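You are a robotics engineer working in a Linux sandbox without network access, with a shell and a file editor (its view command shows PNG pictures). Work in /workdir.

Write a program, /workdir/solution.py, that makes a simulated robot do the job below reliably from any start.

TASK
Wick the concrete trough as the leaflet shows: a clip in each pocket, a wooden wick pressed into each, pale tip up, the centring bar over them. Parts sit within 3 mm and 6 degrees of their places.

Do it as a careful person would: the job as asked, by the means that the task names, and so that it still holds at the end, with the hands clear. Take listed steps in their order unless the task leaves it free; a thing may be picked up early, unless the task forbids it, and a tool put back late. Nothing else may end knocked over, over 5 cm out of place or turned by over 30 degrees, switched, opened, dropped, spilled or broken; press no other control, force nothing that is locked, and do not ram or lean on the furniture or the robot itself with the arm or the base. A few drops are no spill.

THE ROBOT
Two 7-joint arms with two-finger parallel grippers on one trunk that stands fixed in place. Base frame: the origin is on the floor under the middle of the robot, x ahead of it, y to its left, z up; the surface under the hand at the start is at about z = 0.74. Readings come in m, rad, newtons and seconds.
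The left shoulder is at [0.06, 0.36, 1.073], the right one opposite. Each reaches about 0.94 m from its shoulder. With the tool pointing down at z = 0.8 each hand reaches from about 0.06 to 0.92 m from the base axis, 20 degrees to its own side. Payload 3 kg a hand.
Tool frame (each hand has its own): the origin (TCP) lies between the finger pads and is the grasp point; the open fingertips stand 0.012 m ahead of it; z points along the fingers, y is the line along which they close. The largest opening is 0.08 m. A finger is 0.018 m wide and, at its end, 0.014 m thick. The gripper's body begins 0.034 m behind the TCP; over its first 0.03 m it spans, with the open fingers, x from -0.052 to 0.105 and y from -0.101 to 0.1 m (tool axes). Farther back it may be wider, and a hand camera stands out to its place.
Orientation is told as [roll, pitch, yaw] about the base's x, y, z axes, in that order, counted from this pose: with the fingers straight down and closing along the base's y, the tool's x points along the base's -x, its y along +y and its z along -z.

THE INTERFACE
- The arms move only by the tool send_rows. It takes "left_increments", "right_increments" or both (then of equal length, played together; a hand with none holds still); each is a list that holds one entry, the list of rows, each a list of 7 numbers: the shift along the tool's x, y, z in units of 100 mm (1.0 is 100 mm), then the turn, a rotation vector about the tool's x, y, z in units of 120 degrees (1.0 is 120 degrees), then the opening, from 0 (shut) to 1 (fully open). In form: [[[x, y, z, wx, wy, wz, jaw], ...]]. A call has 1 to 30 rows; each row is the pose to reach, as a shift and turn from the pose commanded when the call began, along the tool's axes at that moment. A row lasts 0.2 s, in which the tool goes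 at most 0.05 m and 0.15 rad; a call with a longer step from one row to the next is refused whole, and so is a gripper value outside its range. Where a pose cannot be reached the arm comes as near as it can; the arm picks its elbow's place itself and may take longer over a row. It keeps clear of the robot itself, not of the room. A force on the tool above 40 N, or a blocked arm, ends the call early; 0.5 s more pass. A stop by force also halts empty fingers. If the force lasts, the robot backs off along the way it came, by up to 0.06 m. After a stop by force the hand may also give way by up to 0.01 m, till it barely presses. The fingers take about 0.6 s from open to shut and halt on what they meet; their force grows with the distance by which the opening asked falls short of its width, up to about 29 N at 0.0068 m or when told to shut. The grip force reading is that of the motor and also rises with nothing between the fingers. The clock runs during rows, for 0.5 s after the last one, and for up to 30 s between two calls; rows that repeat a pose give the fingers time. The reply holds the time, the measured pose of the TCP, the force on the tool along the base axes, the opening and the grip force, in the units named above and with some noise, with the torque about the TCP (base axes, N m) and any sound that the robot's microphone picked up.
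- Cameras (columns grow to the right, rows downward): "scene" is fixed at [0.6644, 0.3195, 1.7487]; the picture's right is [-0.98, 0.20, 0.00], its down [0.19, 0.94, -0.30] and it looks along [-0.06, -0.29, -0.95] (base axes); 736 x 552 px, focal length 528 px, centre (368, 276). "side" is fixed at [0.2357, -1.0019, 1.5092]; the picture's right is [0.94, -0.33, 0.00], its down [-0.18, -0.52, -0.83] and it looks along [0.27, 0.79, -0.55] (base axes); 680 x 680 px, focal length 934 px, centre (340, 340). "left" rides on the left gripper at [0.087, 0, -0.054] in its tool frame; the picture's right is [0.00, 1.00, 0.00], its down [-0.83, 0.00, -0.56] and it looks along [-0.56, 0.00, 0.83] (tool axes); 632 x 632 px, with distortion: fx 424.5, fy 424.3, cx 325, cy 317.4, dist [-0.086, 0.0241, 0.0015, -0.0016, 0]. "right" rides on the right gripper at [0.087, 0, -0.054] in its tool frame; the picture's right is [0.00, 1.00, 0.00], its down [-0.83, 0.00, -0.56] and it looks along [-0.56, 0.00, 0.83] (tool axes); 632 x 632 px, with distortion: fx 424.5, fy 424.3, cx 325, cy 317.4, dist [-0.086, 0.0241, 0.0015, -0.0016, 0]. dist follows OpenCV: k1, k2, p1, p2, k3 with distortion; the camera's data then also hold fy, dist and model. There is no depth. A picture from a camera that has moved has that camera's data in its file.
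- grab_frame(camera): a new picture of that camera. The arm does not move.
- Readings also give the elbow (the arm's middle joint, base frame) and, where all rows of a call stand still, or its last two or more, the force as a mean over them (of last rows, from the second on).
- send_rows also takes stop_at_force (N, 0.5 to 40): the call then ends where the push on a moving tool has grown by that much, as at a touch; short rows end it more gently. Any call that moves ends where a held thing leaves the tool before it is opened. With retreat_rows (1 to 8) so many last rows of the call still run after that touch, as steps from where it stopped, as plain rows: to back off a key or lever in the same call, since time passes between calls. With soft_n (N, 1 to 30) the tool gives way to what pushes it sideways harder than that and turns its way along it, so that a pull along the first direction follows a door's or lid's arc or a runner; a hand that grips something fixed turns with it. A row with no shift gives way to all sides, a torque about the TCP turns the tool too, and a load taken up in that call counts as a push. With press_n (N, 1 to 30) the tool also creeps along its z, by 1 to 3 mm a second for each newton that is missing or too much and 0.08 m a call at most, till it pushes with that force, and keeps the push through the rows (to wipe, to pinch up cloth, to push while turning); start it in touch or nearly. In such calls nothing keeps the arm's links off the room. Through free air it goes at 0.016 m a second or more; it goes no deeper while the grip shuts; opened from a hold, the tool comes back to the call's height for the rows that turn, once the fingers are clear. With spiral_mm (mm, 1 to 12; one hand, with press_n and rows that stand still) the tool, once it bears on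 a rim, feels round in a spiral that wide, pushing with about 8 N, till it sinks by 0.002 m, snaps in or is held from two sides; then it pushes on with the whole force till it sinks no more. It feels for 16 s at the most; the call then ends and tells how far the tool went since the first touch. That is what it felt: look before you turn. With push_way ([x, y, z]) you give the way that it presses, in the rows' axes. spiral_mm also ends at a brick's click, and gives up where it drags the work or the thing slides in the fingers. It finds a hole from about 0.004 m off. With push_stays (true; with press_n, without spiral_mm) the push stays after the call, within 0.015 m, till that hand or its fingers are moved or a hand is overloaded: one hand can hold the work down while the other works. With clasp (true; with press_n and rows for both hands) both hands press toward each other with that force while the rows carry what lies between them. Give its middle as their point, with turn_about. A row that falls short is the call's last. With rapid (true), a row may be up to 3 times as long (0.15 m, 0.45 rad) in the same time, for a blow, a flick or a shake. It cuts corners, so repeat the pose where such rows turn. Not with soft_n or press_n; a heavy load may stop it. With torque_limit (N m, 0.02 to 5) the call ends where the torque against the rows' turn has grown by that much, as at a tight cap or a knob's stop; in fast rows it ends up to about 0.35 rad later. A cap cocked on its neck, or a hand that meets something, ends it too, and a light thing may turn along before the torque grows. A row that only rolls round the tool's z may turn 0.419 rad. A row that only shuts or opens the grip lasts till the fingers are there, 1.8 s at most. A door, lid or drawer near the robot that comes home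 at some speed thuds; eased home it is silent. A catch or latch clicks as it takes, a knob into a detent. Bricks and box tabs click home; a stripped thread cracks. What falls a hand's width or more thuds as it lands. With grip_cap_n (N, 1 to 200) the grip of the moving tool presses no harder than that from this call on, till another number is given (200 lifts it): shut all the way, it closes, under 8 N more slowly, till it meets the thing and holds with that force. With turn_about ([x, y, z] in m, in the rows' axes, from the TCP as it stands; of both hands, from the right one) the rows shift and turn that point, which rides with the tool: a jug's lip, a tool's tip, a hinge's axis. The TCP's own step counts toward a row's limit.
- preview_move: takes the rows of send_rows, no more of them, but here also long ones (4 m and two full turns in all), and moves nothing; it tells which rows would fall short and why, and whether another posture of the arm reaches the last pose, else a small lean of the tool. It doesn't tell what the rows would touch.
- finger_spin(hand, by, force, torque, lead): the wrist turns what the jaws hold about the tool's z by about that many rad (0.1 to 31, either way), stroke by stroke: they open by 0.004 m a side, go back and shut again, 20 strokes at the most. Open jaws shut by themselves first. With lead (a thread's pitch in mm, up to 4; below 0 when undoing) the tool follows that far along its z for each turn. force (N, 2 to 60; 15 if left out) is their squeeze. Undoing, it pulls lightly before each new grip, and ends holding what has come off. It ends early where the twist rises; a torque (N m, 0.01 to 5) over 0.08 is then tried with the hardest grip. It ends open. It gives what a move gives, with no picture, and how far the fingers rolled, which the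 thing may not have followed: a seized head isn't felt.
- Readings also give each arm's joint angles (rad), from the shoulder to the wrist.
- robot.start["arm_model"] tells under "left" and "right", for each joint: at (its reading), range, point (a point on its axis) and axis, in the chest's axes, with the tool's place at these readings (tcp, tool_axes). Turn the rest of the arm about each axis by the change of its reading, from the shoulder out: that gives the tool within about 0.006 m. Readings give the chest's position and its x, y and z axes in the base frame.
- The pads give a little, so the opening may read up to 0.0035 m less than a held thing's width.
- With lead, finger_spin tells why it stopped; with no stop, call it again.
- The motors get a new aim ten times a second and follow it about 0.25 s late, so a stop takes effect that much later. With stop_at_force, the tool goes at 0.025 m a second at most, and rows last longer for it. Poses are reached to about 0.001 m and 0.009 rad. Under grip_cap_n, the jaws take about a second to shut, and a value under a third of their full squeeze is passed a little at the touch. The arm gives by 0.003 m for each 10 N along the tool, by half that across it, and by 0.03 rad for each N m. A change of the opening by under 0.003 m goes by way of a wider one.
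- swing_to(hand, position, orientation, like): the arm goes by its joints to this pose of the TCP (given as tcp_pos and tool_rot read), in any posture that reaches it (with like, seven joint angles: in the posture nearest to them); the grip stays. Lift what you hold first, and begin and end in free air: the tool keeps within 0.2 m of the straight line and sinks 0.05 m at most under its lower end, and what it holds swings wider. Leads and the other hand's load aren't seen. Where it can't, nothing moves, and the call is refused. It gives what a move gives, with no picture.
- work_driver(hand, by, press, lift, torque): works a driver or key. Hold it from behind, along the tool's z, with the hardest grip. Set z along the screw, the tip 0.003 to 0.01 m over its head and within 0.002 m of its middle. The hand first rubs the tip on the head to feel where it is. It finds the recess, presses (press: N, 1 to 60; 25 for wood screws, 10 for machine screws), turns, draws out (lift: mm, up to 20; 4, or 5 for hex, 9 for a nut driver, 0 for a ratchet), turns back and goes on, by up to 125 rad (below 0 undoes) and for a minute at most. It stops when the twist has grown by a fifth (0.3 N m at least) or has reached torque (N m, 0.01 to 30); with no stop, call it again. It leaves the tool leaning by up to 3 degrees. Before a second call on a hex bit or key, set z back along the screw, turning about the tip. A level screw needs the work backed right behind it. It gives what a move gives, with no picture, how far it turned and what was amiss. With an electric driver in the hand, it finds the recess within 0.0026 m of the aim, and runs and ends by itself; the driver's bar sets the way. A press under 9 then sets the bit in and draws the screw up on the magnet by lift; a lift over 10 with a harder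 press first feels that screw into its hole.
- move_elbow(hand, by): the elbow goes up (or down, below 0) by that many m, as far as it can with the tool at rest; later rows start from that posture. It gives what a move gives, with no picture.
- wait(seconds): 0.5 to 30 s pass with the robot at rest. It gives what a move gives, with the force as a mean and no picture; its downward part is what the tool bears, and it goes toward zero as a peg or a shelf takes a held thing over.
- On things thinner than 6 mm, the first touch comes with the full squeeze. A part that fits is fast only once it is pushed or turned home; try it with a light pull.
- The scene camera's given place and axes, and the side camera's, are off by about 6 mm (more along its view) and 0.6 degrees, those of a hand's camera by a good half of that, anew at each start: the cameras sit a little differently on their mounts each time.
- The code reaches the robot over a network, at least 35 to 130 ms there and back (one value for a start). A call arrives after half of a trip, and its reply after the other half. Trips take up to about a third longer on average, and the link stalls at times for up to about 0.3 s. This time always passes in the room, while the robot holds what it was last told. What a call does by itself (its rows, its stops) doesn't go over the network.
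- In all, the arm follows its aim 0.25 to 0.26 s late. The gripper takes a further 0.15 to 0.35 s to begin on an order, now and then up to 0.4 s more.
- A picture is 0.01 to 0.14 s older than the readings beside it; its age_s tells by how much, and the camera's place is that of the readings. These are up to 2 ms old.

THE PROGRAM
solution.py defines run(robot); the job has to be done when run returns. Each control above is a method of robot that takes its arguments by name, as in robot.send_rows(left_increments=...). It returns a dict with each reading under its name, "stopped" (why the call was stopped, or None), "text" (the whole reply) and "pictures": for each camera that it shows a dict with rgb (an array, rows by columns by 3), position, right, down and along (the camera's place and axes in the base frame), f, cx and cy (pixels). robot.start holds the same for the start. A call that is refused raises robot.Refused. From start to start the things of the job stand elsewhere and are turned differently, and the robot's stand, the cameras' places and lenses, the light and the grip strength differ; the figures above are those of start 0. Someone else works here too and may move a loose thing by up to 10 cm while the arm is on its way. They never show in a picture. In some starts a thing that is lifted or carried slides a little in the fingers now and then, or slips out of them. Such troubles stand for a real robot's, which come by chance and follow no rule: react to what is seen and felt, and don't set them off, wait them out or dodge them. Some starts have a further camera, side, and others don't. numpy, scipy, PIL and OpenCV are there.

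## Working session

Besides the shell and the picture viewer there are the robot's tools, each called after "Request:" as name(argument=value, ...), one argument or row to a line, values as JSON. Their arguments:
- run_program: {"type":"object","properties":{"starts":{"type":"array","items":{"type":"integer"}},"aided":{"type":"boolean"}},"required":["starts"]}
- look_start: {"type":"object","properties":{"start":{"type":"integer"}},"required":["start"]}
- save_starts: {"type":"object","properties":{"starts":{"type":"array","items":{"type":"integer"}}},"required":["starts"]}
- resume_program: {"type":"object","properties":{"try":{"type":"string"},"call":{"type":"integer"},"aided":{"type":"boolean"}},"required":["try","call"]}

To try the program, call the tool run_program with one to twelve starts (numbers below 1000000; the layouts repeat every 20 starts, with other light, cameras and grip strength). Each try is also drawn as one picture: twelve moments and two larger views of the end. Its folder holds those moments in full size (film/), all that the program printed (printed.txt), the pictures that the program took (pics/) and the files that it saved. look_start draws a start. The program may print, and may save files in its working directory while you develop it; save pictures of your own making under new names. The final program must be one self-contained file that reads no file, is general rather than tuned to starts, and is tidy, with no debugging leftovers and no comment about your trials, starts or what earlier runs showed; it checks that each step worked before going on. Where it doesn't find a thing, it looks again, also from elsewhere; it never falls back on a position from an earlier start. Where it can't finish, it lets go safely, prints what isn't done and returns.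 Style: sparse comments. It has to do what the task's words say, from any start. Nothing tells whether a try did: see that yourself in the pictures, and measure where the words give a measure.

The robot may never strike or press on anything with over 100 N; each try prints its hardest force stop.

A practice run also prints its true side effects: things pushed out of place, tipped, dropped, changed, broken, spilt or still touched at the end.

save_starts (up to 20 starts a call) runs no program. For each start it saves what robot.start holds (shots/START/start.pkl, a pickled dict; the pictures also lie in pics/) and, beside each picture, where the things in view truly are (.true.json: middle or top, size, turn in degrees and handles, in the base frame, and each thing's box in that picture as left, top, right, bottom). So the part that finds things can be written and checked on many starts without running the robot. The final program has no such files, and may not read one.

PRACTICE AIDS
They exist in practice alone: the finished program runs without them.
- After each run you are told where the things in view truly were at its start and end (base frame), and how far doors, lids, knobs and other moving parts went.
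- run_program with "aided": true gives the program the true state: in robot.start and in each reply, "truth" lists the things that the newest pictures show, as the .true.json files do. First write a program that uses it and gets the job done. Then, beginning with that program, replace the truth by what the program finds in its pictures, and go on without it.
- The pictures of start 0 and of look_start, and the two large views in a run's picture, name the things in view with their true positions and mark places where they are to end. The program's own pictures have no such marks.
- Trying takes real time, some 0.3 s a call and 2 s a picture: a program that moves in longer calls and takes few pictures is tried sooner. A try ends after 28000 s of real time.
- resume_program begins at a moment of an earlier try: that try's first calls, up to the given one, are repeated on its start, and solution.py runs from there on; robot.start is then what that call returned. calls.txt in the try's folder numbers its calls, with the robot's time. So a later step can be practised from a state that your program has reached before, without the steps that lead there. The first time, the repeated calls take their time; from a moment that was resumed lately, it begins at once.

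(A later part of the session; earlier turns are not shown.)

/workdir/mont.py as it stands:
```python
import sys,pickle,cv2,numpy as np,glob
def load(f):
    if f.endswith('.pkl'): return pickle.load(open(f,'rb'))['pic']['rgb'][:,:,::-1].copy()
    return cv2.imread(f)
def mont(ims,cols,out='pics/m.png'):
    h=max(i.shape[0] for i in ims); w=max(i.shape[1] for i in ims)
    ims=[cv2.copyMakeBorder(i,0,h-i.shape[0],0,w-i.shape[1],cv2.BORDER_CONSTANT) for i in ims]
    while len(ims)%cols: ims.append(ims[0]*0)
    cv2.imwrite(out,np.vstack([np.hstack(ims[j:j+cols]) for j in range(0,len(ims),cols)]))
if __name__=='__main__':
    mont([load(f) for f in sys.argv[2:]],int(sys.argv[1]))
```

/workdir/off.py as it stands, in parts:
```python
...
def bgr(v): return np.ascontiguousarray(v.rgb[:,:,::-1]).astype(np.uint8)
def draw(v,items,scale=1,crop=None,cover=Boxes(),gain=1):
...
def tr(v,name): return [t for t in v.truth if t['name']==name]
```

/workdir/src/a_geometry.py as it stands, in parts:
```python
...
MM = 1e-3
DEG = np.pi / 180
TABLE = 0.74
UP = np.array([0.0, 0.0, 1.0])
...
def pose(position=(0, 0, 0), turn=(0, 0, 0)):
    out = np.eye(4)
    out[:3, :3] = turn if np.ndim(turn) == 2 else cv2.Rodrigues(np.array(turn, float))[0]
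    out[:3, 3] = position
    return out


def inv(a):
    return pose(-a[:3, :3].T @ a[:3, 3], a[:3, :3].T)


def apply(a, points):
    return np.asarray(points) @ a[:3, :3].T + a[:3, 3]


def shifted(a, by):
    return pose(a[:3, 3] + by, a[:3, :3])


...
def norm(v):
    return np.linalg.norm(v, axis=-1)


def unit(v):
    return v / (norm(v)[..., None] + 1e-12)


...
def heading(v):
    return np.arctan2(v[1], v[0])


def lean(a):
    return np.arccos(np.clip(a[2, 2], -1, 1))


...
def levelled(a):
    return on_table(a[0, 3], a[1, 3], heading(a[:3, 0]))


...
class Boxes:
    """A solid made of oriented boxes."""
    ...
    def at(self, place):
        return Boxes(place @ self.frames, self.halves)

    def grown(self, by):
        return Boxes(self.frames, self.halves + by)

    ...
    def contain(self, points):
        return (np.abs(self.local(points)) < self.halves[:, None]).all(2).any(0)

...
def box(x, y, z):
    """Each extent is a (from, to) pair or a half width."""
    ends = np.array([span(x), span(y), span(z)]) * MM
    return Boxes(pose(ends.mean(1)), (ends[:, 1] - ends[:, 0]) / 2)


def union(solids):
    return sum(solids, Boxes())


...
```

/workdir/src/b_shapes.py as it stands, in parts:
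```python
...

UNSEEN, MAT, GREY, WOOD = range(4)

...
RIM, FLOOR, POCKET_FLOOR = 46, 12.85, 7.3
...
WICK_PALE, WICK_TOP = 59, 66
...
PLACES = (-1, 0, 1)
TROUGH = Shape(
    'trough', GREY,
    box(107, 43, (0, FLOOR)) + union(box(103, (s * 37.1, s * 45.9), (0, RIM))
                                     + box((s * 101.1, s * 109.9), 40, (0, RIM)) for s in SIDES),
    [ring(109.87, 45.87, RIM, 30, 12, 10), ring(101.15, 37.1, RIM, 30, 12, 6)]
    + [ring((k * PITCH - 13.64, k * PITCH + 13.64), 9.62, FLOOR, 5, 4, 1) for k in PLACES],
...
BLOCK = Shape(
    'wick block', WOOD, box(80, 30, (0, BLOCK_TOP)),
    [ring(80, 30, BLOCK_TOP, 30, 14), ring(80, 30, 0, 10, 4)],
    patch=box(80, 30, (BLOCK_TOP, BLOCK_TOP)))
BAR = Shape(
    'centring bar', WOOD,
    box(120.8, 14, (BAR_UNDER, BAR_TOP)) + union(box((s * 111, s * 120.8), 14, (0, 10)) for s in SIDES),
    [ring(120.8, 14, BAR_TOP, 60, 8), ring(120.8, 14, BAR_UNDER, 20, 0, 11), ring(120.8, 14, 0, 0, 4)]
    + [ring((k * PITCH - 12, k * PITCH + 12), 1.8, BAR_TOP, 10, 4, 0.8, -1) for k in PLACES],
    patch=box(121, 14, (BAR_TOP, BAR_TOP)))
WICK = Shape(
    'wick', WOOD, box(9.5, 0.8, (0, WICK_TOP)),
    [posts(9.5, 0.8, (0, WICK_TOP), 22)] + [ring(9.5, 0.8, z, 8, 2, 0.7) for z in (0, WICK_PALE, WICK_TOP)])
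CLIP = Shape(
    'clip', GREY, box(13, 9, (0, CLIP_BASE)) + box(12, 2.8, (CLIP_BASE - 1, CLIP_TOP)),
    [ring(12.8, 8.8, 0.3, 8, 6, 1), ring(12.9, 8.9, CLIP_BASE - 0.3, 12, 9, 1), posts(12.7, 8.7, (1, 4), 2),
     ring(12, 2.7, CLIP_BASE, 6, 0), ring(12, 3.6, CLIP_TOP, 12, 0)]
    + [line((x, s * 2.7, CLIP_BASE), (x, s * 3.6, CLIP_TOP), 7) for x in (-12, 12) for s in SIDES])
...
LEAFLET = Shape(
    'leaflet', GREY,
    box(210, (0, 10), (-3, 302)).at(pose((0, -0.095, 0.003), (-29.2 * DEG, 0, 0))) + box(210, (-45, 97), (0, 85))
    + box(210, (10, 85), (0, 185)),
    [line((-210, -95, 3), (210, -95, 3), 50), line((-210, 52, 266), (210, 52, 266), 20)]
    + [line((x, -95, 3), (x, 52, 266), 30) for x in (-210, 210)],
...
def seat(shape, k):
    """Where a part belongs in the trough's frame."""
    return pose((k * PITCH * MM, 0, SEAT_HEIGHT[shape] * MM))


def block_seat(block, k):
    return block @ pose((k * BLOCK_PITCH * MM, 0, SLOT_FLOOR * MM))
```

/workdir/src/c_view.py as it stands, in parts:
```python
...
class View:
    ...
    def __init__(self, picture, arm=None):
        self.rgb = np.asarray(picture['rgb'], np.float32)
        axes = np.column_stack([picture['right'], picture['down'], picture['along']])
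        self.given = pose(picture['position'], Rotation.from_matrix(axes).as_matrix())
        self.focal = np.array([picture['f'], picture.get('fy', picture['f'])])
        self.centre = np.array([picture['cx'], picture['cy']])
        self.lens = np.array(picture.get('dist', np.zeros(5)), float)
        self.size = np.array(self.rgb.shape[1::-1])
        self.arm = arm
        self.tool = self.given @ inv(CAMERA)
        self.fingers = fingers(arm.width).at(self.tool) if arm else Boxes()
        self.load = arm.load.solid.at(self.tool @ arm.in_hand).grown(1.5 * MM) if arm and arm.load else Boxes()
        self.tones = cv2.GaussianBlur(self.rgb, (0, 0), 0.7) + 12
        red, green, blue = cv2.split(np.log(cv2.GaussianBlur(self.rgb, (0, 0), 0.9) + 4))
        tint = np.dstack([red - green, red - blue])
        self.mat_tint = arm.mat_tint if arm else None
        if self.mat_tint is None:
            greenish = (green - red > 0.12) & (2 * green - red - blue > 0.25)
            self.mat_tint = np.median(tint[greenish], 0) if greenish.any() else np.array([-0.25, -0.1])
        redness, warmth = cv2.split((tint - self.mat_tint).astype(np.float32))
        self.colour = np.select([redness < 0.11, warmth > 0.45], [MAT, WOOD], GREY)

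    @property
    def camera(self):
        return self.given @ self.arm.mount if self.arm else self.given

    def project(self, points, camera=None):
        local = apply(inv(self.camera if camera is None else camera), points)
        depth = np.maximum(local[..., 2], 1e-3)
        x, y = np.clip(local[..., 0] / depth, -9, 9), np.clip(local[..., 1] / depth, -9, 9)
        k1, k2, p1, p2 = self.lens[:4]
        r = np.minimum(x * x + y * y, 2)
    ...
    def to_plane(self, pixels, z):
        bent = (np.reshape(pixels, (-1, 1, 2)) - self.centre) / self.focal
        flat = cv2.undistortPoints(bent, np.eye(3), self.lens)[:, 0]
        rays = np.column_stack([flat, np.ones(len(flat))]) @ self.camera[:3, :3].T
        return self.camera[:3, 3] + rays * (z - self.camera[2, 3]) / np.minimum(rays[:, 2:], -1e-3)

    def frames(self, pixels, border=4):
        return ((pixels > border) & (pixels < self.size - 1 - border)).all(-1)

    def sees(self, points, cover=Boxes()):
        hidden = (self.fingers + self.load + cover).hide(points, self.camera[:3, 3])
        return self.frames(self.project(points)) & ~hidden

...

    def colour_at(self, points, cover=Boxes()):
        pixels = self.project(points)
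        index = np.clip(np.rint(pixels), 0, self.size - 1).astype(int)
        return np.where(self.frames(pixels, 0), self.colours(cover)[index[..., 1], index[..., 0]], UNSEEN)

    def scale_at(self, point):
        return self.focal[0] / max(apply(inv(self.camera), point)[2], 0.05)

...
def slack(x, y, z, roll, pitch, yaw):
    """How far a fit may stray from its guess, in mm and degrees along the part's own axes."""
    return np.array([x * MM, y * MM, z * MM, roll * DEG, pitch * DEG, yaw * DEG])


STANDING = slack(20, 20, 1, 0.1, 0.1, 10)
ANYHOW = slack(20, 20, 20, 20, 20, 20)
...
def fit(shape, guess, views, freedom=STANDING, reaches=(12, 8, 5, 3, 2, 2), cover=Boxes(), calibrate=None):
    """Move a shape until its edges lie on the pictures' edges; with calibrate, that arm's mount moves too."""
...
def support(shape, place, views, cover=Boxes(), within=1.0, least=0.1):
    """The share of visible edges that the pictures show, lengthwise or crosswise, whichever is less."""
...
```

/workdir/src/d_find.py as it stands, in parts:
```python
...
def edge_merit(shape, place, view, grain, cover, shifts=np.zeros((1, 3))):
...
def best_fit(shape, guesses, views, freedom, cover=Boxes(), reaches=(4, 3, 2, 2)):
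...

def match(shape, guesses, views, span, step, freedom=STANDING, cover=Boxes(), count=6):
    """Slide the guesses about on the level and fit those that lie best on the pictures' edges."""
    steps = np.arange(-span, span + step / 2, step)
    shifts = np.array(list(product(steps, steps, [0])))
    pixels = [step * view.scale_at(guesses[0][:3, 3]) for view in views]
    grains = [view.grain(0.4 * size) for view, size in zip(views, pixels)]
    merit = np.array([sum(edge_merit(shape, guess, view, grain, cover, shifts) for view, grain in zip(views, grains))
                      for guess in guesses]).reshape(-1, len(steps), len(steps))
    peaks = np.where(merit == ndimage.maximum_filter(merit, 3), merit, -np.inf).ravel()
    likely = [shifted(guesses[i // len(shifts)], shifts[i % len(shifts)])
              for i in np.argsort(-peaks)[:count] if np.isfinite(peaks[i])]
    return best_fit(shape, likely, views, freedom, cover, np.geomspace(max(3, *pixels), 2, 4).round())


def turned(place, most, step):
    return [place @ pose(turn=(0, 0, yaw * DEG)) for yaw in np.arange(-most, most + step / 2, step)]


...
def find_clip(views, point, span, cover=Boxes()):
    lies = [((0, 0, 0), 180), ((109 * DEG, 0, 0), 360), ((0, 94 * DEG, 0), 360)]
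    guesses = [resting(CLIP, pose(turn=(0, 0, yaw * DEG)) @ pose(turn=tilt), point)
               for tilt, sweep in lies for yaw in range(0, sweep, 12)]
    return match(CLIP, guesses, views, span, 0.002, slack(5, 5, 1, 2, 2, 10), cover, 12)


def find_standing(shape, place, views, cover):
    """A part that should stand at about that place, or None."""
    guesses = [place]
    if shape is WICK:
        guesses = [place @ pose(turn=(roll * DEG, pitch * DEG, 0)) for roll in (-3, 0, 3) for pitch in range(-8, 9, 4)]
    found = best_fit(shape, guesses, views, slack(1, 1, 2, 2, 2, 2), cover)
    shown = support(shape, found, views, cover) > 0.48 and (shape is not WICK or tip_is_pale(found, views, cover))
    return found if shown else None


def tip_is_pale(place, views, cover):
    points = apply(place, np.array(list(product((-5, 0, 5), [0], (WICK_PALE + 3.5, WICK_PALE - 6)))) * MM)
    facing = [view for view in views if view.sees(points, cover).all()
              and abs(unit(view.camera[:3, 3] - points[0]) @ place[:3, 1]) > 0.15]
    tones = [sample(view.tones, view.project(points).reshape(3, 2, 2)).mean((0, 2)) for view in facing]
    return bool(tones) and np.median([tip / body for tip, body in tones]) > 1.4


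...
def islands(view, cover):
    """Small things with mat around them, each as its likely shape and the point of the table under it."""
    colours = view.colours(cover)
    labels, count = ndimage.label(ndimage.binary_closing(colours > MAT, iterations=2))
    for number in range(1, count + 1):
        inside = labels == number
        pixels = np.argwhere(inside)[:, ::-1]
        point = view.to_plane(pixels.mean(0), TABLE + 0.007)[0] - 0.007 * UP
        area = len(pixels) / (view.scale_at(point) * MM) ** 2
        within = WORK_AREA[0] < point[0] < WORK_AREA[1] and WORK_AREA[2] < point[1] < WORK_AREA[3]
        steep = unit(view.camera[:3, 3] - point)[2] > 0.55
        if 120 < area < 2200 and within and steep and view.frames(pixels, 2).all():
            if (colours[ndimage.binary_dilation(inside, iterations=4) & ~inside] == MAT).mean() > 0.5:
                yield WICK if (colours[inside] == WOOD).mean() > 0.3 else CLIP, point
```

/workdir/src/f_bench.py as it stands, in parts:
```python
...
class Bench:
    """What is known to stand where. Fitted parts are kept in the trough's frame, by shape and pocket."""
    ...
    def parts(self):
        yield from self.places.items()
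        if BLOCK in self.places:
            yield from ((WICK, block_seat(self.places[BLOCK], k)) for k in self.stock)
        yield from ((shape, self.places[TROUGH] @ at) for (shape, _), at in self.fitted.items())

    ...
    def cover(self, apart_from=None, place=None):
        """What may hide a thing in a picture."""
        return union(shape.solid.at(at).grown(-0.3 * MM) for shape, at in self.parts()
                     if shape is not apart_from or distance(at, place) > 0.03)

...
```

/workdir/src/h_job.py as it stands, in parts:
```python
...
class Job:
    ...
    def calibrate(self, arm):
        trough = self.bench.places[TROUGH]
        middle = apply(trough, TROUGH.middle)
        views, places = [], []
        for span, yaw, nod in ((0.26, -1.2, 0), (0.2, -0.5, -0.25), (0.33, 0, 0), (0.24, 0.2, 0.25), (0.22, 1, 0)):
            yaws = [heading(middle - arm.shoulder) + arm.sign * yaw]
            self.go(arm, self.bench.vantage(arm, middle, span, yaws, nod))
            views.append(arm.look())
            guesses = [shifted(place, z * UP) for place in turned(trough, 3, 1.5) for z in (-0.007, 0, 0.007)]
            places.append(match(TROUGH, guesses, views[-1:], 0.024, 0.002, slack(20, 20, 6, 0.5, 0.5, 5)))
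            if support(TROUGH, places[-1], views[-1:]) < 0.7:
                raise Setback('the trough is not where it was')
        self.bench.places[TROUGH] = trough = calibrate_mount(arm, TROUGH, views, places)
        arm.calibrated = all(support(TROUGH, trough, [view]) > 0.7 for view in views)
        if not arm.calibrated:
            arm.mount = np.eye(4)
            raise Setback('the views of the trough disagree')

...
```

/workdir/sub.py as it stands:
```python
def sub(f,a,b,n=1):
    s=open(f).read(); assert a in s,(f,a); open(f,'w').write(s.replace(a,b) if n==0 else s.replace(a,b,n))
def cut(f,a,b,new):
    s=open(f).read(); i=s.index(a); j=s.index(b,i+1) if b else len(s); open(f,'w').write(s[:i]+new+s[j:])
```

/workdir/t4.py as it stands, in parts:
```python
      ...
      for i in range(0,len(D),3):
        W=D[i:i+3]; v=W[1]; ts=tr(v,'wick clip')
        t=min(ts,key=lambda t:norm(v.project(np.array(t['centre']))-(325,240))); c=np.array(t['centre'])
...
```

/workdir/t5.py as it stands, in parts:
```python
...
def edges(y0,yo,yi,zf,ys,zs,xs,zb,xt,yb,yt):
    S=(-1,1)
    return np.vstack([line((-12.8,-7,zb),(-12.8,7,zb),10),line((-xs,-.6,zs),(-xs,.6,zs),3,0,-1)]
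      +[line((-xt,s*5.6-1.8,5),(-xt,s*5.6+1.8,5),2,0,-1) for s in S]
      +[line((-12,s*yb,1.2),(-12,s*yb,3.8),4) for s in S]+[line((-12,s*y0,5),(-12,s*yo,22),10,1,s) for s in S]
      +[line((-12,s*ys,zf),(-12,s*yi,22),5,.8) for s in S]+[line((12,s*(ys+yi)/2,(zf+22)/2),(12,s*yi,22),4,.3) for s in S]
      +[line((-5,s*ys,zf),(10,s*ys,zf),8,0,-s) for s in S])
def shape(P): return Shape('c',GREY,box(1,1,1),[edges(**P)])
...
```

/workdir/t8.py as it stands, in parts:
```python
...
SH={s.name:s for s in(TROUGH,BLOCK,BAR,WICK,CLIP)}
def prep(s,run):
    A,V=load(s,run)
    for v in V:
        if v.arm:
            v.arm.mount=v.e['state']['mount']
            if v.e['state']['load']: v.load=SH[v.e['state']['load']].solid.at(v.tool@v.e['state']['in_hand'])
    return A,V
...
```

View /workdir/pics/m.png

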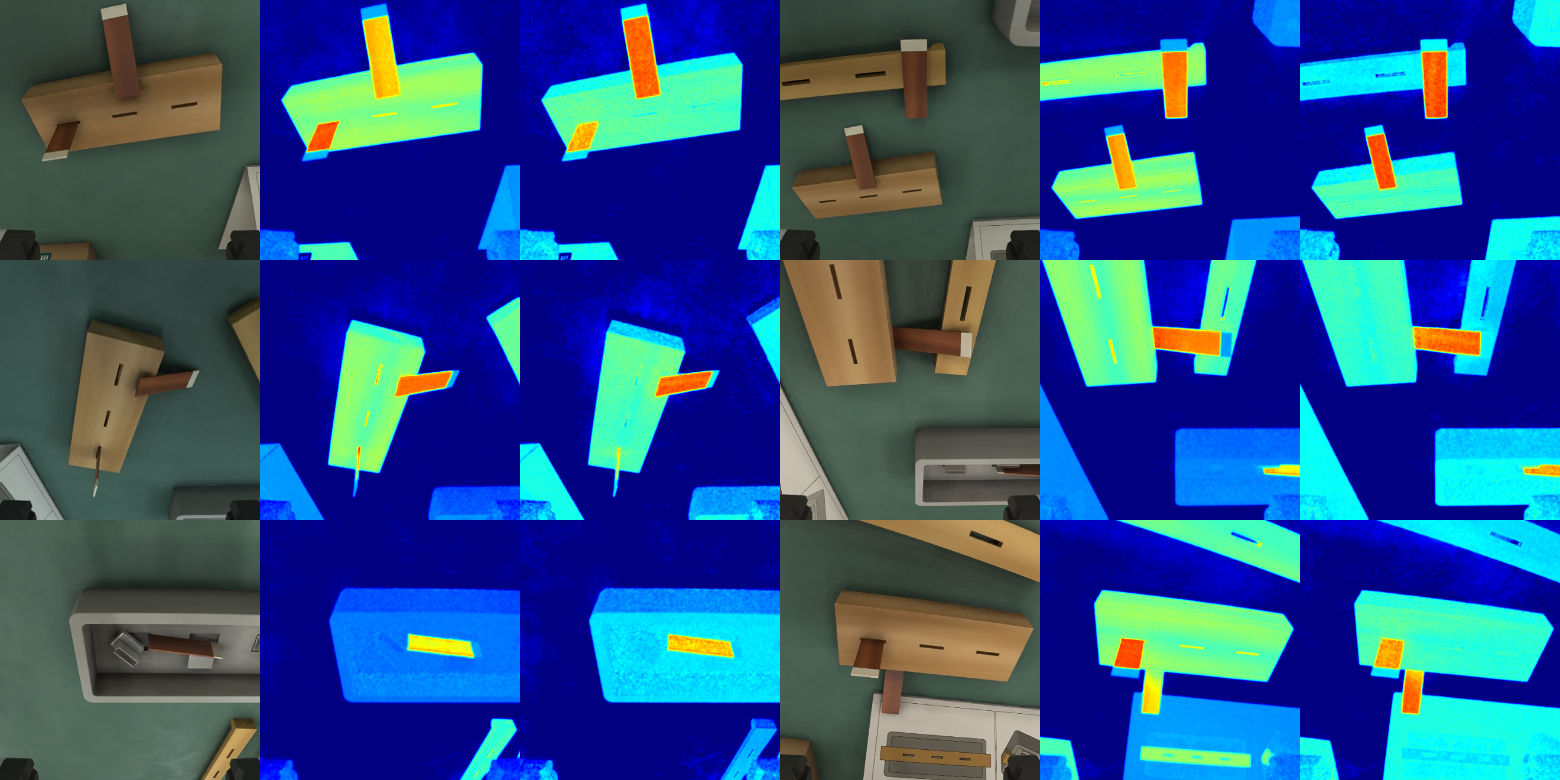

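```bash
cd /workdir && python - <<'E'
from sub import *
sub('src/b_shapes.py','UNSEEN, MAT, GREY, WOOD = range(4)','UNSEEN, MAT, GREY, WOOD, BROWN = range(5)')
sub('src/b_shapes.py',"'wick', WOOD,","'wick', BROWN,")
cut('src/c_view.py',"        self.colour = np.select","\n    @property",'''        rust, mat = redness - 0.35 * warmth, redness < 0.11
        brown = (rust > np.median(rust[~mat]) + 0.085) & (redness > 0.48)
        self.colour = np.select([mat, brown, warmth > 0.45], [MAT, BROWN, WOOD], GREY)
''')
f='src/d_find.py'
cut(f,"def match(","def turned",'''def lattice(span, step, heights):
    steps = np.arange(-span, span + step / 2, step)
    return np.stack(np.meshgrid(steps, steps, heights, indexing='ij'), -1)


def match(shape, guesses, views, span, step, freedom=STANDING, cover=Boxes(), count=6, heights=(0,)):
    """Slide the guesses about and fit those that lie best on the pictures' edges."""
    shifts = lattice(span, step, heights)
    pixels = [step * view.scale_at(guesses[0][:3, 3]) for view in views]
    grains = [view.grain(0.4 * size) for view, size in zip(views, pixels)]
    merit = np.reshape([sum(edge_merit(shape, guess, view, grain, cover, shifts.reshape(-1, 3))
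                            for view, grain in zip(views, grains)) for guess in guesses], (-1, *shifts.shape[:3]))
    peaks = sorted(np.argwhere(merit == ndimage.maximum_filter(merit, 3)), key=lambda index: -merit[tuple(index)])
    likely = [shifted(guesses[index[0]], shifts[tuple(index[1:])]) for index in peaks[:count]]
    return best_fit(shape, likely, views, freedom, cover, np.geomspace(max(3, *pixels), 2, 4).round())


''')
sub(f,"def find_standing(",'''def carve(colour, views, centre, span, cover, known):
    """Points in space that have this colour in all views that see them, weighted by their depth inside it."""
    points = (lattice(span, 0.003, np.arange(0, 0.1, 0.003)) + (*centre[:2], TABLE)).reshape(-1, 3)
    seen = np.array([view.colour_at(points, known) for view in views])
    likely = (seen == colour).sum(0) > 1
    points, depths = points[likely], []
    for view, colours in zip(views, seen[:, likely]):
        inside = ndimage.distance_transform_edt(view.colour == colour)
        depth = ndimage.map_coordinates(inside, view.project(points).T[::-1], order=0)
        depths.append(np.where(view.sees(points, cover) & (colours != UNSEEN), depth, np.inf))
    least, second = np.sort(depths, 0)[:2]
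    solid = (least > 2) & np.isfinite(second)
    return points[solid], least[solid] ** 2 * np.isfinite(depths).sum(0)[solid] ** 2


def find_fallen(shape, views, centre, span, cover, known):
    """A wick or the bar in any attitude, or None. Known things of its colour are left out."""
    points, weights = carve(shape.colour, views, centre, span, cover, known)
    if len(points) < 30:
        return None
    weights *= norm(points - points[weights.argmax()]) < (0.05 if shape is WICK else 0.23)
    middle = np.average(points, 0, weights)
    long = np.linalg.eigh(np.cov(points.T, aweights=weights))[1][:, 2]
    yaw, rise = heading(long), np.arcsin(long[2])
    lying = pose(turn=(0, np.pi / 2, 0)) if shape is WICK else np.eye(4)
    step, rolls = (6 * DEG, range(0, 180, 30)) if shape is WICK else (1.5 * DEG, range(0, 360, 18))
    guesses = [pose(middle, Rotation.from_euler('ZYX', (yaw + i * step, 2 * j * step - rise, roll * DEG)).as_matrix())
               @ lying @ pose(-shape.middle) for roll, j, i in product(rolls, range(-2, 3), (-1, 0, 1))]
    place = match(shape, guesses, views, 0.012, 0.003, ANYHOW, cover, 12, np.arange(-4, 5) * 0.003)
    if shape is WICK:
        ends = [place] + [place @ pose((0, 0, z * MM), (0, np.pi, 0)) for z in (WICK_PALE, WICK_TOP)]
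        ends += [place @ pose((0, 0, (WICK_TOP - WICK_PALE) * MM))]
        ends = [end for end in ends if tip_is_pale(end, views, cover)]
        place = best_fit(shape, ends or [place], views, ANYHOW, cover)
    return place if support(shape, place, views, cover) > 0.4 else None


def find_standing(''')
sub(f,"(colours[inside] == WOOD)","(colours[inside] >= WOOD)")
sub('src/h_job.py',"""            guesses = [shifted(place, z * UP) for place in turned(trough, 3, 1.5) for z in (-0.007, 0, 0.007)]
            places.append(match(TROUGH, guesses, views[-1:], 0.024, 0.002, slack(20, 20, 6, 0.5, 0.5, 5)))""","""            places.append(match(TROUGH, turned(trough, 3, 1.5), views[-1:], 0.024, 0.002, slack(20, 20, 6, 0.5, 0.5, 5),
                                heights=(-0.007, 0, 0.007)))""")
E
cat > t13.py <<'E'
from t8 import *
ims=[]
def tpose(t): return np.array(t['centre'])
for s in (12,2,4):
    A,V=prep(s,'013'); idx=[i for i,v in enumerate(V) if v.tag=='deliver' and not v.e['state']['load']]
    for n,i in enumerate(idx[-12:][::3]):
        g=V[i:i+3]; b=Bench(); b.places={ {**SH,'leaflet':LEAFLET}[k]:p for k,p in g[0].e['places'].items()}
        W=[t for v in g for t in tr(v,'wooden wick')]
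        b.stock={k for k in PLACES if any(norm(tpose(t)-apply(block_seat(b.places[BLOCK],k),WICK.middle))<.008 for t in W)}
        sh=BAR if n==3 else WICK
        c=g[1].to_plane((316,270),TABLE)[0]
        known=union(x.solid.at(p) for x,p in b.parts() if x.colour==sh.colour or x is LEAFLET).grown(.003)
        t0=time.time(); p=find_fallen(sh,g,c,.08 if sh is WICK else .15,b.cover(),known)
        if p is None: print(s,i,None); ims.append(cv2.resize(bgr(g[1]),(321,321))); continue
        m=apply(p,sh.middle); t=min([t for v in g for t in tr(v,'wooden wick' if sh is WICK else 'centring bar')],key=lambda t:norm(tpose(t)-m))
        print(s,i,(tpose(t)-m)/MM,'tilt %.0f %.0f'%(t['tilt'],lean(p)/DEG),'sup %.2f'%support(sh,p,g,b.cover()),sh is WICK and tip_is_pale(p,g,b.cover()),'%.0fs'%(time.time()-t0))
        ims.append(draw(g[1],[(sh,p)],321/201,(g[1].project(m),100),b.cover(),1.3)[:321,:321])
mont(ims,4)
E
python t13.py
```

```text
12 37 [ 0.23 -0.11 -0.02] tilt 38 39 sup 0.84 True 3s
12 43 [-3.39  6.77  5.78] tilt 119 148 sup 0.43 False 4s
12 49 [-0.1   0.25 -0.2 ] tilt 90 90 sup 0.75 True 4s
12 55 [ 1.44 -0.08  0.03] tilt 2 3 sup 0.93 False 15s
2 36 None
2 42 [0.51 1.34 0.66] tilt 121 121 sup 0.77 True 4s
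2 48 [0.41 0.97 0.76] tilt 90 90 sup 0.74 True 4s
2 54 [1.17 0.66 0.21] tilt 2 3 sup 0.92 False 16s
4 36 None
4 42 None
4 48 [-0.22 -0.66 -0.02] tilt 66 66 sup 0.76 True 4s
4 54 [ 0.05 -1.01 -0.36] tilt 2 2 sup 0.98 False 16s
```

View /workdir/pics/m.png

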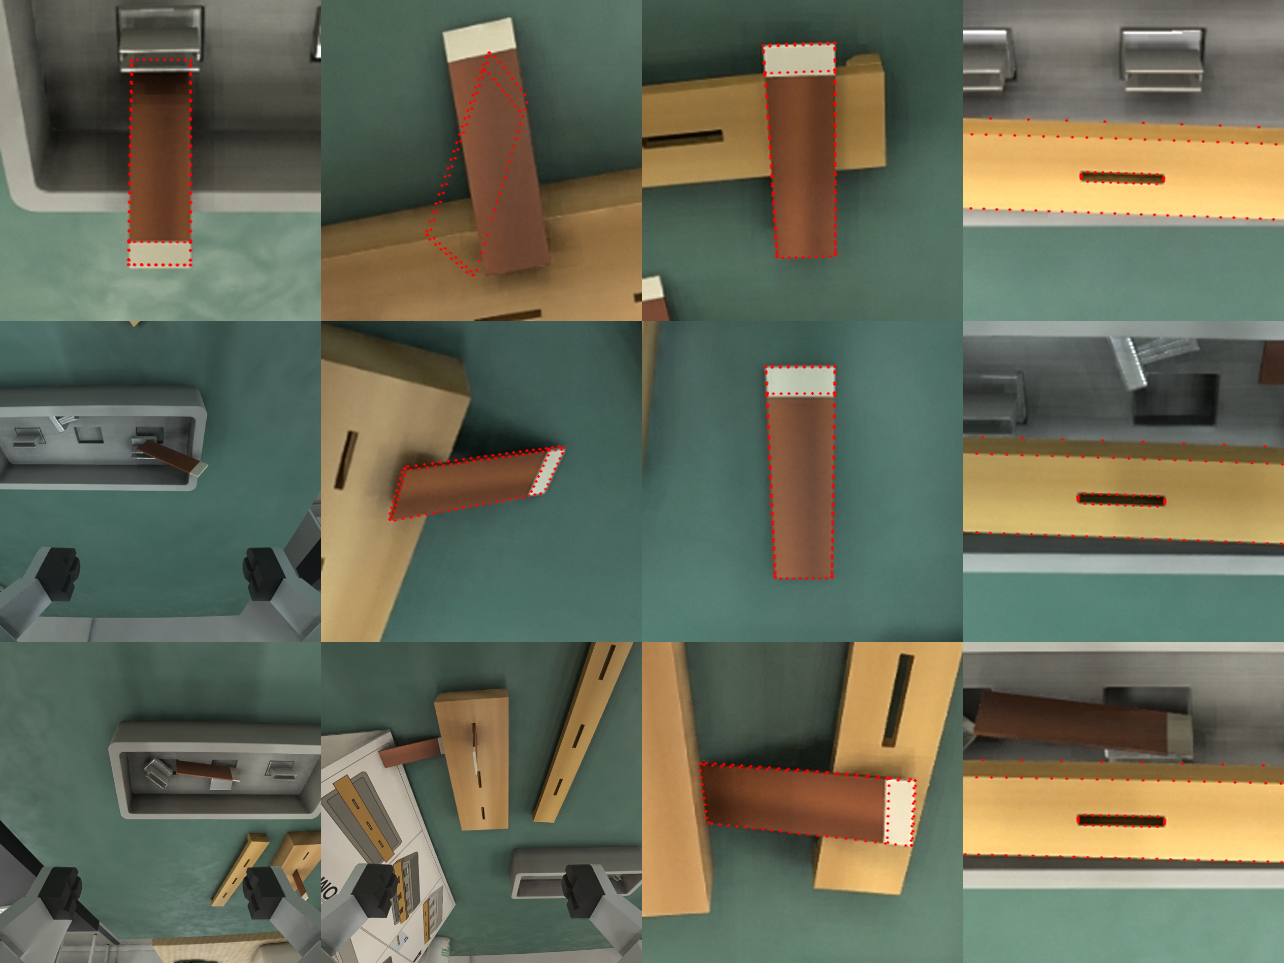

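```bash
cd /workdir && cat > t14.py <<'E'
from t8 import *
ims=[]
for s,i in ((12,43),(2,36),(4,36),(4,42)):
    A,V=prep(s,'013')
    for v in V[i:i+3]:
        ts=[t for t in tr(v,'wooden wick') if t['tilt']>5]; t=ts[-1]
        print(s,t['centre'],t['tilt'],end=' | ')
        im=cv2.convertScaleAbs(bgr(v),alpha=1.3); m=v.colour==BROWN; im[m&~ndimage.binary_erosion(m)]=(0,255,255)
        ims.append(cv2.getRectSubPix(im,(250,250),tuple(v.project(t['centre']))))
    print()
mont(ims,6)
E
python t14.py
```

```text
12 [0.557, -0.215, 0.757] 119 | 12 [0.557, -0.215, 0.757] 119 | 12 [0.557, -0.215, 0.757] 119 | 
2 [0.508, 0.006, 0.785] 56 | 2 [0.508, 0.006, 0.785] 56 | 2 [0.508, 0.006, 0.785] 56 | 
4 [0.497, 0.083, 0.762] 90 | 4 [0.497, 0.083, 0.762] 90 | 4 [0.497, 0.083, 0.762] 90 | 
4 [0.709, -0.177, 0.752] 110 | 4 [0.709, -0.177, 0.752] 110 | 4 [0.709, -0.177, 0.752] 110 | 
```

View /workdir/pics/m.png

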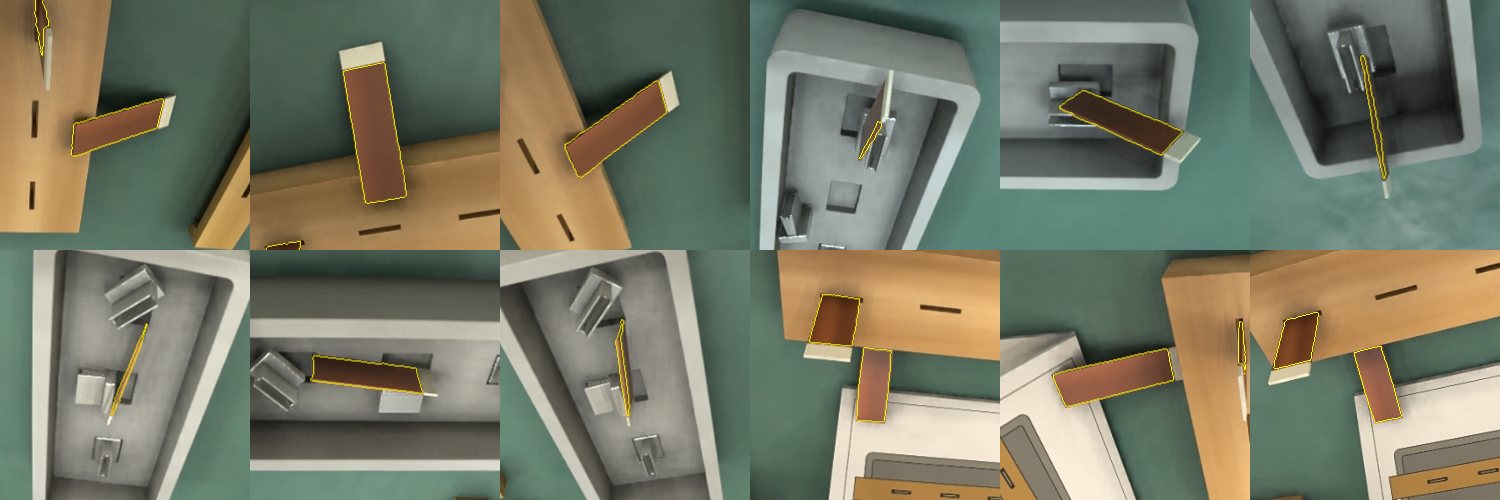

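```bash
cd /workdir && python - <<'E'
from sub import *
f='src/d_find.py'
cut(f,"def carve(","def find_fallen",'''def carve(colour, views, centre, span, cover, known):
    """Points in space that have this colour in all views that see them, weighted by their depth inside it."""
    points = (lattice(span, 0.003, np.arange(0, 0.1, 0.003)) + (*centre[:2], TABLE)).reshape(-1, 3)
    masks = [ndimage.binary_dilation(view.colours(known) == colour, iterations=3) for view in views]
    depths = np.array([view.value_at(ndimage.distance_transform_edt(mask), points) for view, mask in zip(views, masks)])
    likely = (depths > 0).sum(0) > 1
    points = points[likely]
    seen = np.array([view.sees(points, cover) & (view.colour_at(points, known) != UNSEEN) for view in views])
    weights = (np.where(seen, depths[:, likely], 99).min(0) * np.maximum(seen.sum(0) - 1, 0)) ** 2
    return points[weights > 0], weights[weights > 0]


''')
sub(f,"range(-2, 3), (-1, 0, 1))]","range(-tilts, tilts + 1), (-1, 0, 1))]")
sub(f,"step, rolls = (6 * DEG, range(0, 180, 30)) if shape is WICK else (1.5 * DEG, range(0, 360, 18))","step, tilts, rolls = (6 * DEG, 5, range(0, 180, 30)) if shape is WICK else (1.5 * DEG, 2, range(0, 360, 18))")
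sub(f,"def carve(",'''def busy_points(views, points, cover, count):
    """Those of the points that have edges around them in all views that see them."""
    seen = np.array([view.sees(points, cover) for view in views])
    busy = [view.value_at(cv2.GaussianBlur(norm(view.grain(0.5)), (0, 0), 0.005 * view.scale_at(points.mean(0))), points)
            for view in views]
    merit = np.where(seen, busy, 1).min(0) * (seen.sum(0) > 1)
    for _ in range(count):
        best = points[merit.argmax()]
        yield best, merit.max()
        merit[norm(points - best) < 0.02] = 0


def carve(''')
cut('src/c_view.py',"    def colour_at","    def scale_at",'''    def value_at(self, image, points):
        pixels = self.project(points)
        index = np.clip(np.rint(pixels), 0, self.size - 1).astype(int)
        return image[index[..., 1], index[..., 0]] * self.frames(pixels, 0)

    def colour_at(self, points, cover=Boxes()):
        return self.value_at(self.colours(cover), points)

''')
sub('t13.py'," or x is LEAFLET","")
E
python t13.py; cat > t15.py <<'E'
from t8 import *
ims=[]
for run,s,i in (('013',2,24),('013',2,30),('013',4,24),('013',4,30),('011',9,41),('013',15,29),('011',8,43),('011',14,26)):
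    A,V=prep(s,run); g=V[i:i+3]; b=Bench(); b.places={ {**SH,'leaflet':LEAFLET}[k]:p for k,p in g[0].e['places'].items()}
    T=b.places[TROUGH]=fit(TROUGH,levelled(b.places[TROUGH]),g)
    C=[t for v in g for t in tr(v,'wick clip')]
    for k in PLACES:
        if any(norm(t['centre']-apply(T@seat(CLIP,k),CLIP.middle))<.003 for t in C): b.fitted[CLIP,k]=seat(CLIP,k)
    pts=apply(T,lattice(.095,.003,[(FLOOR+9)*MM]).reshape(-1,3)); pts=pts[box(95,31,(0,50)).at(T).contain(pts)]
    pts=pts[~union(box(16,12,(0,30)).at(T@p) for p in b.fitted.values()).contain(pts)]
    print(s,i,sorted({tuple((apply(inv(T),t['centre'])/MM).round().tolist())+(t['tilt'],) for t in C if box(105,40,(0,50)).at(T).contain(t['centre'])}))
    for q,m in busy_points(g,pts,b.cover(),3):
        t0=time.time(); p=find_clip(g,q-9*MM*UP,.012,b.cover()); mid=apply(p,CLIP.middle); t=min(C,key=lambda t:norm(t['centre']-mid))
        em=np.mean([edge_merit(CLIP,p,v,v.grain(.8),b.cover()) for v in g])
        print('   ',apply(inv(T),q)[:2]/MM,'busy %.2f sup %.2f em %.2f'%(m,support(CLIP,p,g,b.cover()),em),'err %.1f tilt %.0f %.0f'%(norm(t['centre']-mid)/MM,lean(p)/DEG,t['tilt']),'%.0fs'%(time.time()-t0))
E
python t15.py
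```

```text
12 37 [ 0.23 -0.12 -0.02] tilt 38 39 sup 0.84 True 6s
12 43 [-3.52  6.63  5.99] tilt 119 148 sup 0.42 False 6s
12 49 [-0.1   0.25 -0.2 ] tilt 90 90 sup 0.75 True 6s
12 55 [ 1.44 -0.09  0.02] tilt 2 3 sup 0.93 False 17s
2 36 [0.87 0.8  0.82] tilt 56 55 sup 0.88 True 6s
2 42 [0.51 1.34 0.66] tilt 121 121 sup 0.78 True 5s
2 48 [0.41 0.97 0.75] tilt 90 90 sup 0.75 True 4s
2 54 [1.17 0.66 0.21] tilt 2 3 sup 0.91 False 9s
4 36 [ 0.36 -0.97 -1.48] tilt 90 90 sup 0.80 True 4s
4 42 [-0.13 -0.17 -0.52] tilt 110 110 sup 0.92 False 3s
4 48 [-0.22 -0.65 -0.02] tilt 66 66 sup 0.76 True 3s
4 54 [ 0.05 -1.01 -0.36] tilt 2 2 sup 0.98 False 10s
2 24 [(-56.0, 10.0, 24.0, 0), (63.0, 0.0, 18.0, 0)]
    [-53.  10.] busy 0.51 sup 0.68 em 0.43 err 1.8 tilt 0 0 1s
    [-71.   1.] busy 0.43 sup 0.45 em 0.27 err 6.8 tilt 1 0 1s
    [1. 1.] busy 0.37 sup 0.24 em 0.15 err 54.2 tilt 112 0 2s
2 30 [(-56.0, 10.0, 24.0, 0), (10.0, -29.0, 26.0, 94), (63.0, 0.0, 18.0, 0)]
    [ 19. -29.] busy 0.48 sup 0.62 em 0.42 err 1.9 tilt 95 94 1s
    [-47.  13.] busy 0.45 sup 0.63 em 0.42 err 2.4 tilt 2 0 1s
    [-68.  10.] busy 0.43 sup 0.67 em 0.42 err 2.3 tilt 2 0 2s
4 24 [(-69.0, -2.0, 24.0, 0), (63.0, -0.0, 18.0, 0)]
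    [-59.   1.] busy 0.55 sup 0.76 em 0.47 err 1.7 tilt 2 0 1s
    [-80.   7.] busy 0.48 sup 0.70 em 0.47 err 1.6 tilt 2 0 1s
    [1. 1.] busy 0.37 sup 0.24 em 0.15 err 65.5 tilt 113 0 1s
4 30 [(-70.0, -3.0, 24.0, 0), (-0.0, -15.0, 16.0, 88), (62.0, -0.0, 18.0, 0)]
    [-59.   1.] busy 0.55 sup 0.83 em 0.57 err 1.6 tilt 1 0 1s
    [-77.  10.] busy 0.47 sup 0.78 em 0.57 err 1.4 tilt 1 0 1s
    [-77. -11.] busy 0.42 sup 0.80 em 0.56 err 1.3 tilt 1 0 1s
9 41 [(-48.0, 8.0, 24.0, 0), (1.0, -0.0, 18.0, 0), (63.0, -1.0, 18.0, 0)]
    [-44.   4.] busy 0.49 sup 0.79 em 0.45 err 1.1 tilt 1 0 2s
    [-65.   4.] busy 0.40 sup 0.79 em 0.45 err 1.1 tilt 1 0 2s
    [94. 28.] busy 0.32 sup 0.52 em 0.15 err 53.2 tilt 110 0 1s
15 29 [(63.0, -1.0, 18.0, 0)]
    [94. 28.] busy 0.41 sup 0.52 em 0.13 err 49.2 tilt 2 0 1s
    [10. -5.] busy 0.37 sup 0.47 em 0.24 err 63.2 tilt 110 0 1s
    [-59.   4.] busy 0.32 sup 0.52 em 0.29 err 124.9 tilt 109 0 2s
8 43 [(-1.0, -1.0, 18.0, 0), (61.0, 0.0, 18.0, 0)]
    [94. -8.] busy 0.41 sup 0.36 em 0.16 err 32.2 tilt 108 0 1s
    [-53.  -8.] busy 0.35 sup 0.44 em 0.26 err 61.4 tilt 3 0 1s
    [ 94. -29.] busy 0.35 sup 0.57 em 0.20 err 46.1 tilt 2 0 1s
14 26 [(-62.0, 2.0, 18.0, 0)]
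    [67.  4.] busy 0.37 sup 0.46 em 0.27 err 122.1 tilt 109 0 1s
    [94. 28.] busy 0.35 sup 0.56 em 0.16 err 168.1 tilt 110 0 1s
    [10.  4.] busy 0.35 sup 0.48 em 0.25 err 61.2 tilt 110 0 1s
```

```bash
cd /workdir && cat > t16.py <<'E'
from t8 import *
A,V=prep(12,'013'); g=V[43:46]; b=Bench(); b.places={ {**SH,'leaflet':LEAFLET}[k]:p for k,p in g[0].e['places'].items()}
W=[t for v in g for t in tr(v,'wooden wick')]
b.stock={k for k in PLACES if any(norm(t['centre']-apply(block_seat(b.places[BLOCK],k),WICK.middle))<.008 for t in W)}
c=g[1].to_plane((316,270),TABLE)[0]; known=union(x.solid.at(p) for x,p in b.parts() if x is WICK).grown(.003)
p,w=carve(BROWN,g,c,.08,b.cover(),known); print(c*1e3,len(p),np.average(p,0,w)*1e3,p[w.argmax()]*1e3,np.linalg.eigh(np.cov(p.T*1e3,aweights=w)))
print([unit(v.camera[:3,3]-p.mean(0)) for v in g])
_b=best_fit
def bf(shape,gs,views,fr,cover,reaches=(4,3,2,2)):
    for q in gs:
        r=fit(shape,q,views,fr,reaches,cover); print(apply(q,shape.middle)*1e3,q[:3,2],'->',apply(r,shape.middle)*1e3,r[:3,2],'%.2f'%support(shape,r,views,cover))
    return _b(shape,gs,views,fr,cover,reaches)
import off; off.best_fit=bf
find_fallen(WICK,g,c,.08,b.cover(),known)
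E
python t16.py
```

```text
[ 645.93 -230.57  740.  ] 489 [ 572.73 -217.2   767.84] [ 571.93 -217.57  767.  ] EighResult(eigenvalues=array([  8.54,  29.45, 157.67]), eigenvectors=array([[ 0.42,  0.9 , -0.14],
       [-0.78,  0.43,  0.45],
       [-0.47,  0.08, -0.88]]))
[array([ 0.16, -0.53,  0.83]), array([-0.4 ,  0.17,  0.9 ]), array([-0.09, -0.5 ,  0.86])]
[ 560.75 -222.48  754.73] [-0.51  0.38 -0.77] -> [ 559.21 -222.3   753.9 ] [-0.55  0.32 -0.77] 0.35
[ 560.75 -228.48  763.73] [-0.51  0.38 -0.77] -> [ 560.71 -227.6   762.09] [-0.53  0.34 -0.78] 0.25
[ 560.75 -228.48  757.73] [-0.47  0.43 -0.77] -> [ 560.17 -227.61  755.17] [-0.46  0.42 -0.79] 0.22
[ 560.75 -222.48  754.73] [-0.34  0.32 -0.88] -> [ 560.43 -221.8   751.37] [-0.42  0.32 -0.85] 0.42
[ 560.75 -225.48  760.73] [-0.34  0.32 -0.88] -> [ 560.53 -224.75  757.32] [-0.38  0.34 -0.86] 0.38
[ 560.75 -228.48  754.73] [-0.51  0.38 -0.77] -> [ 561.34 -229.11  756.24] [-0.52  0.35 -0.78] 0.23
[ 560.75 -204.48  757.73] [-0.51  0.38 -0.77] -> [ 561.4  -205.95  758.02] [-0.54  0.31 -0.78] 0.28
[ 569.75 -210.48  754.73] [-0.51  0.38 -0.77] -> [ 568.9  -210.04  754.96] [-0.5   0.4  -0.77] 0.24
[ 560.75 -228.48  766.73] [-0.34  0.32 -0.88] -> [ 561.67 -228.    764.33] [-0.37  0.34 -0.87] 0.36
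[ 560.75 -210.48  766.73] [-0.51  0.38 -0.77] -> [ 559.2  -210.52  766.43] [-0.56  0.36 -0.75] 0.34
[ 569.75 -213.48  760.73] [-0.51  0.38 -0.77] -> [ 568.38 -214.67  761.9 ] [-0.56  0.35 -0.75] 0.16
[ 569.75 -210.48  754.73] [-0.51  0.38 -0.77] -> [ 569.32 -212.22  755.26] [-0.53  0.33 -0.79] 0.25
[ 560.43 -221.8   751.37] [-0.42  0.32 -0.85] -> [ 560.52 -221.63  751.01] [-0.42  0.32 -0.85] 0.42
```

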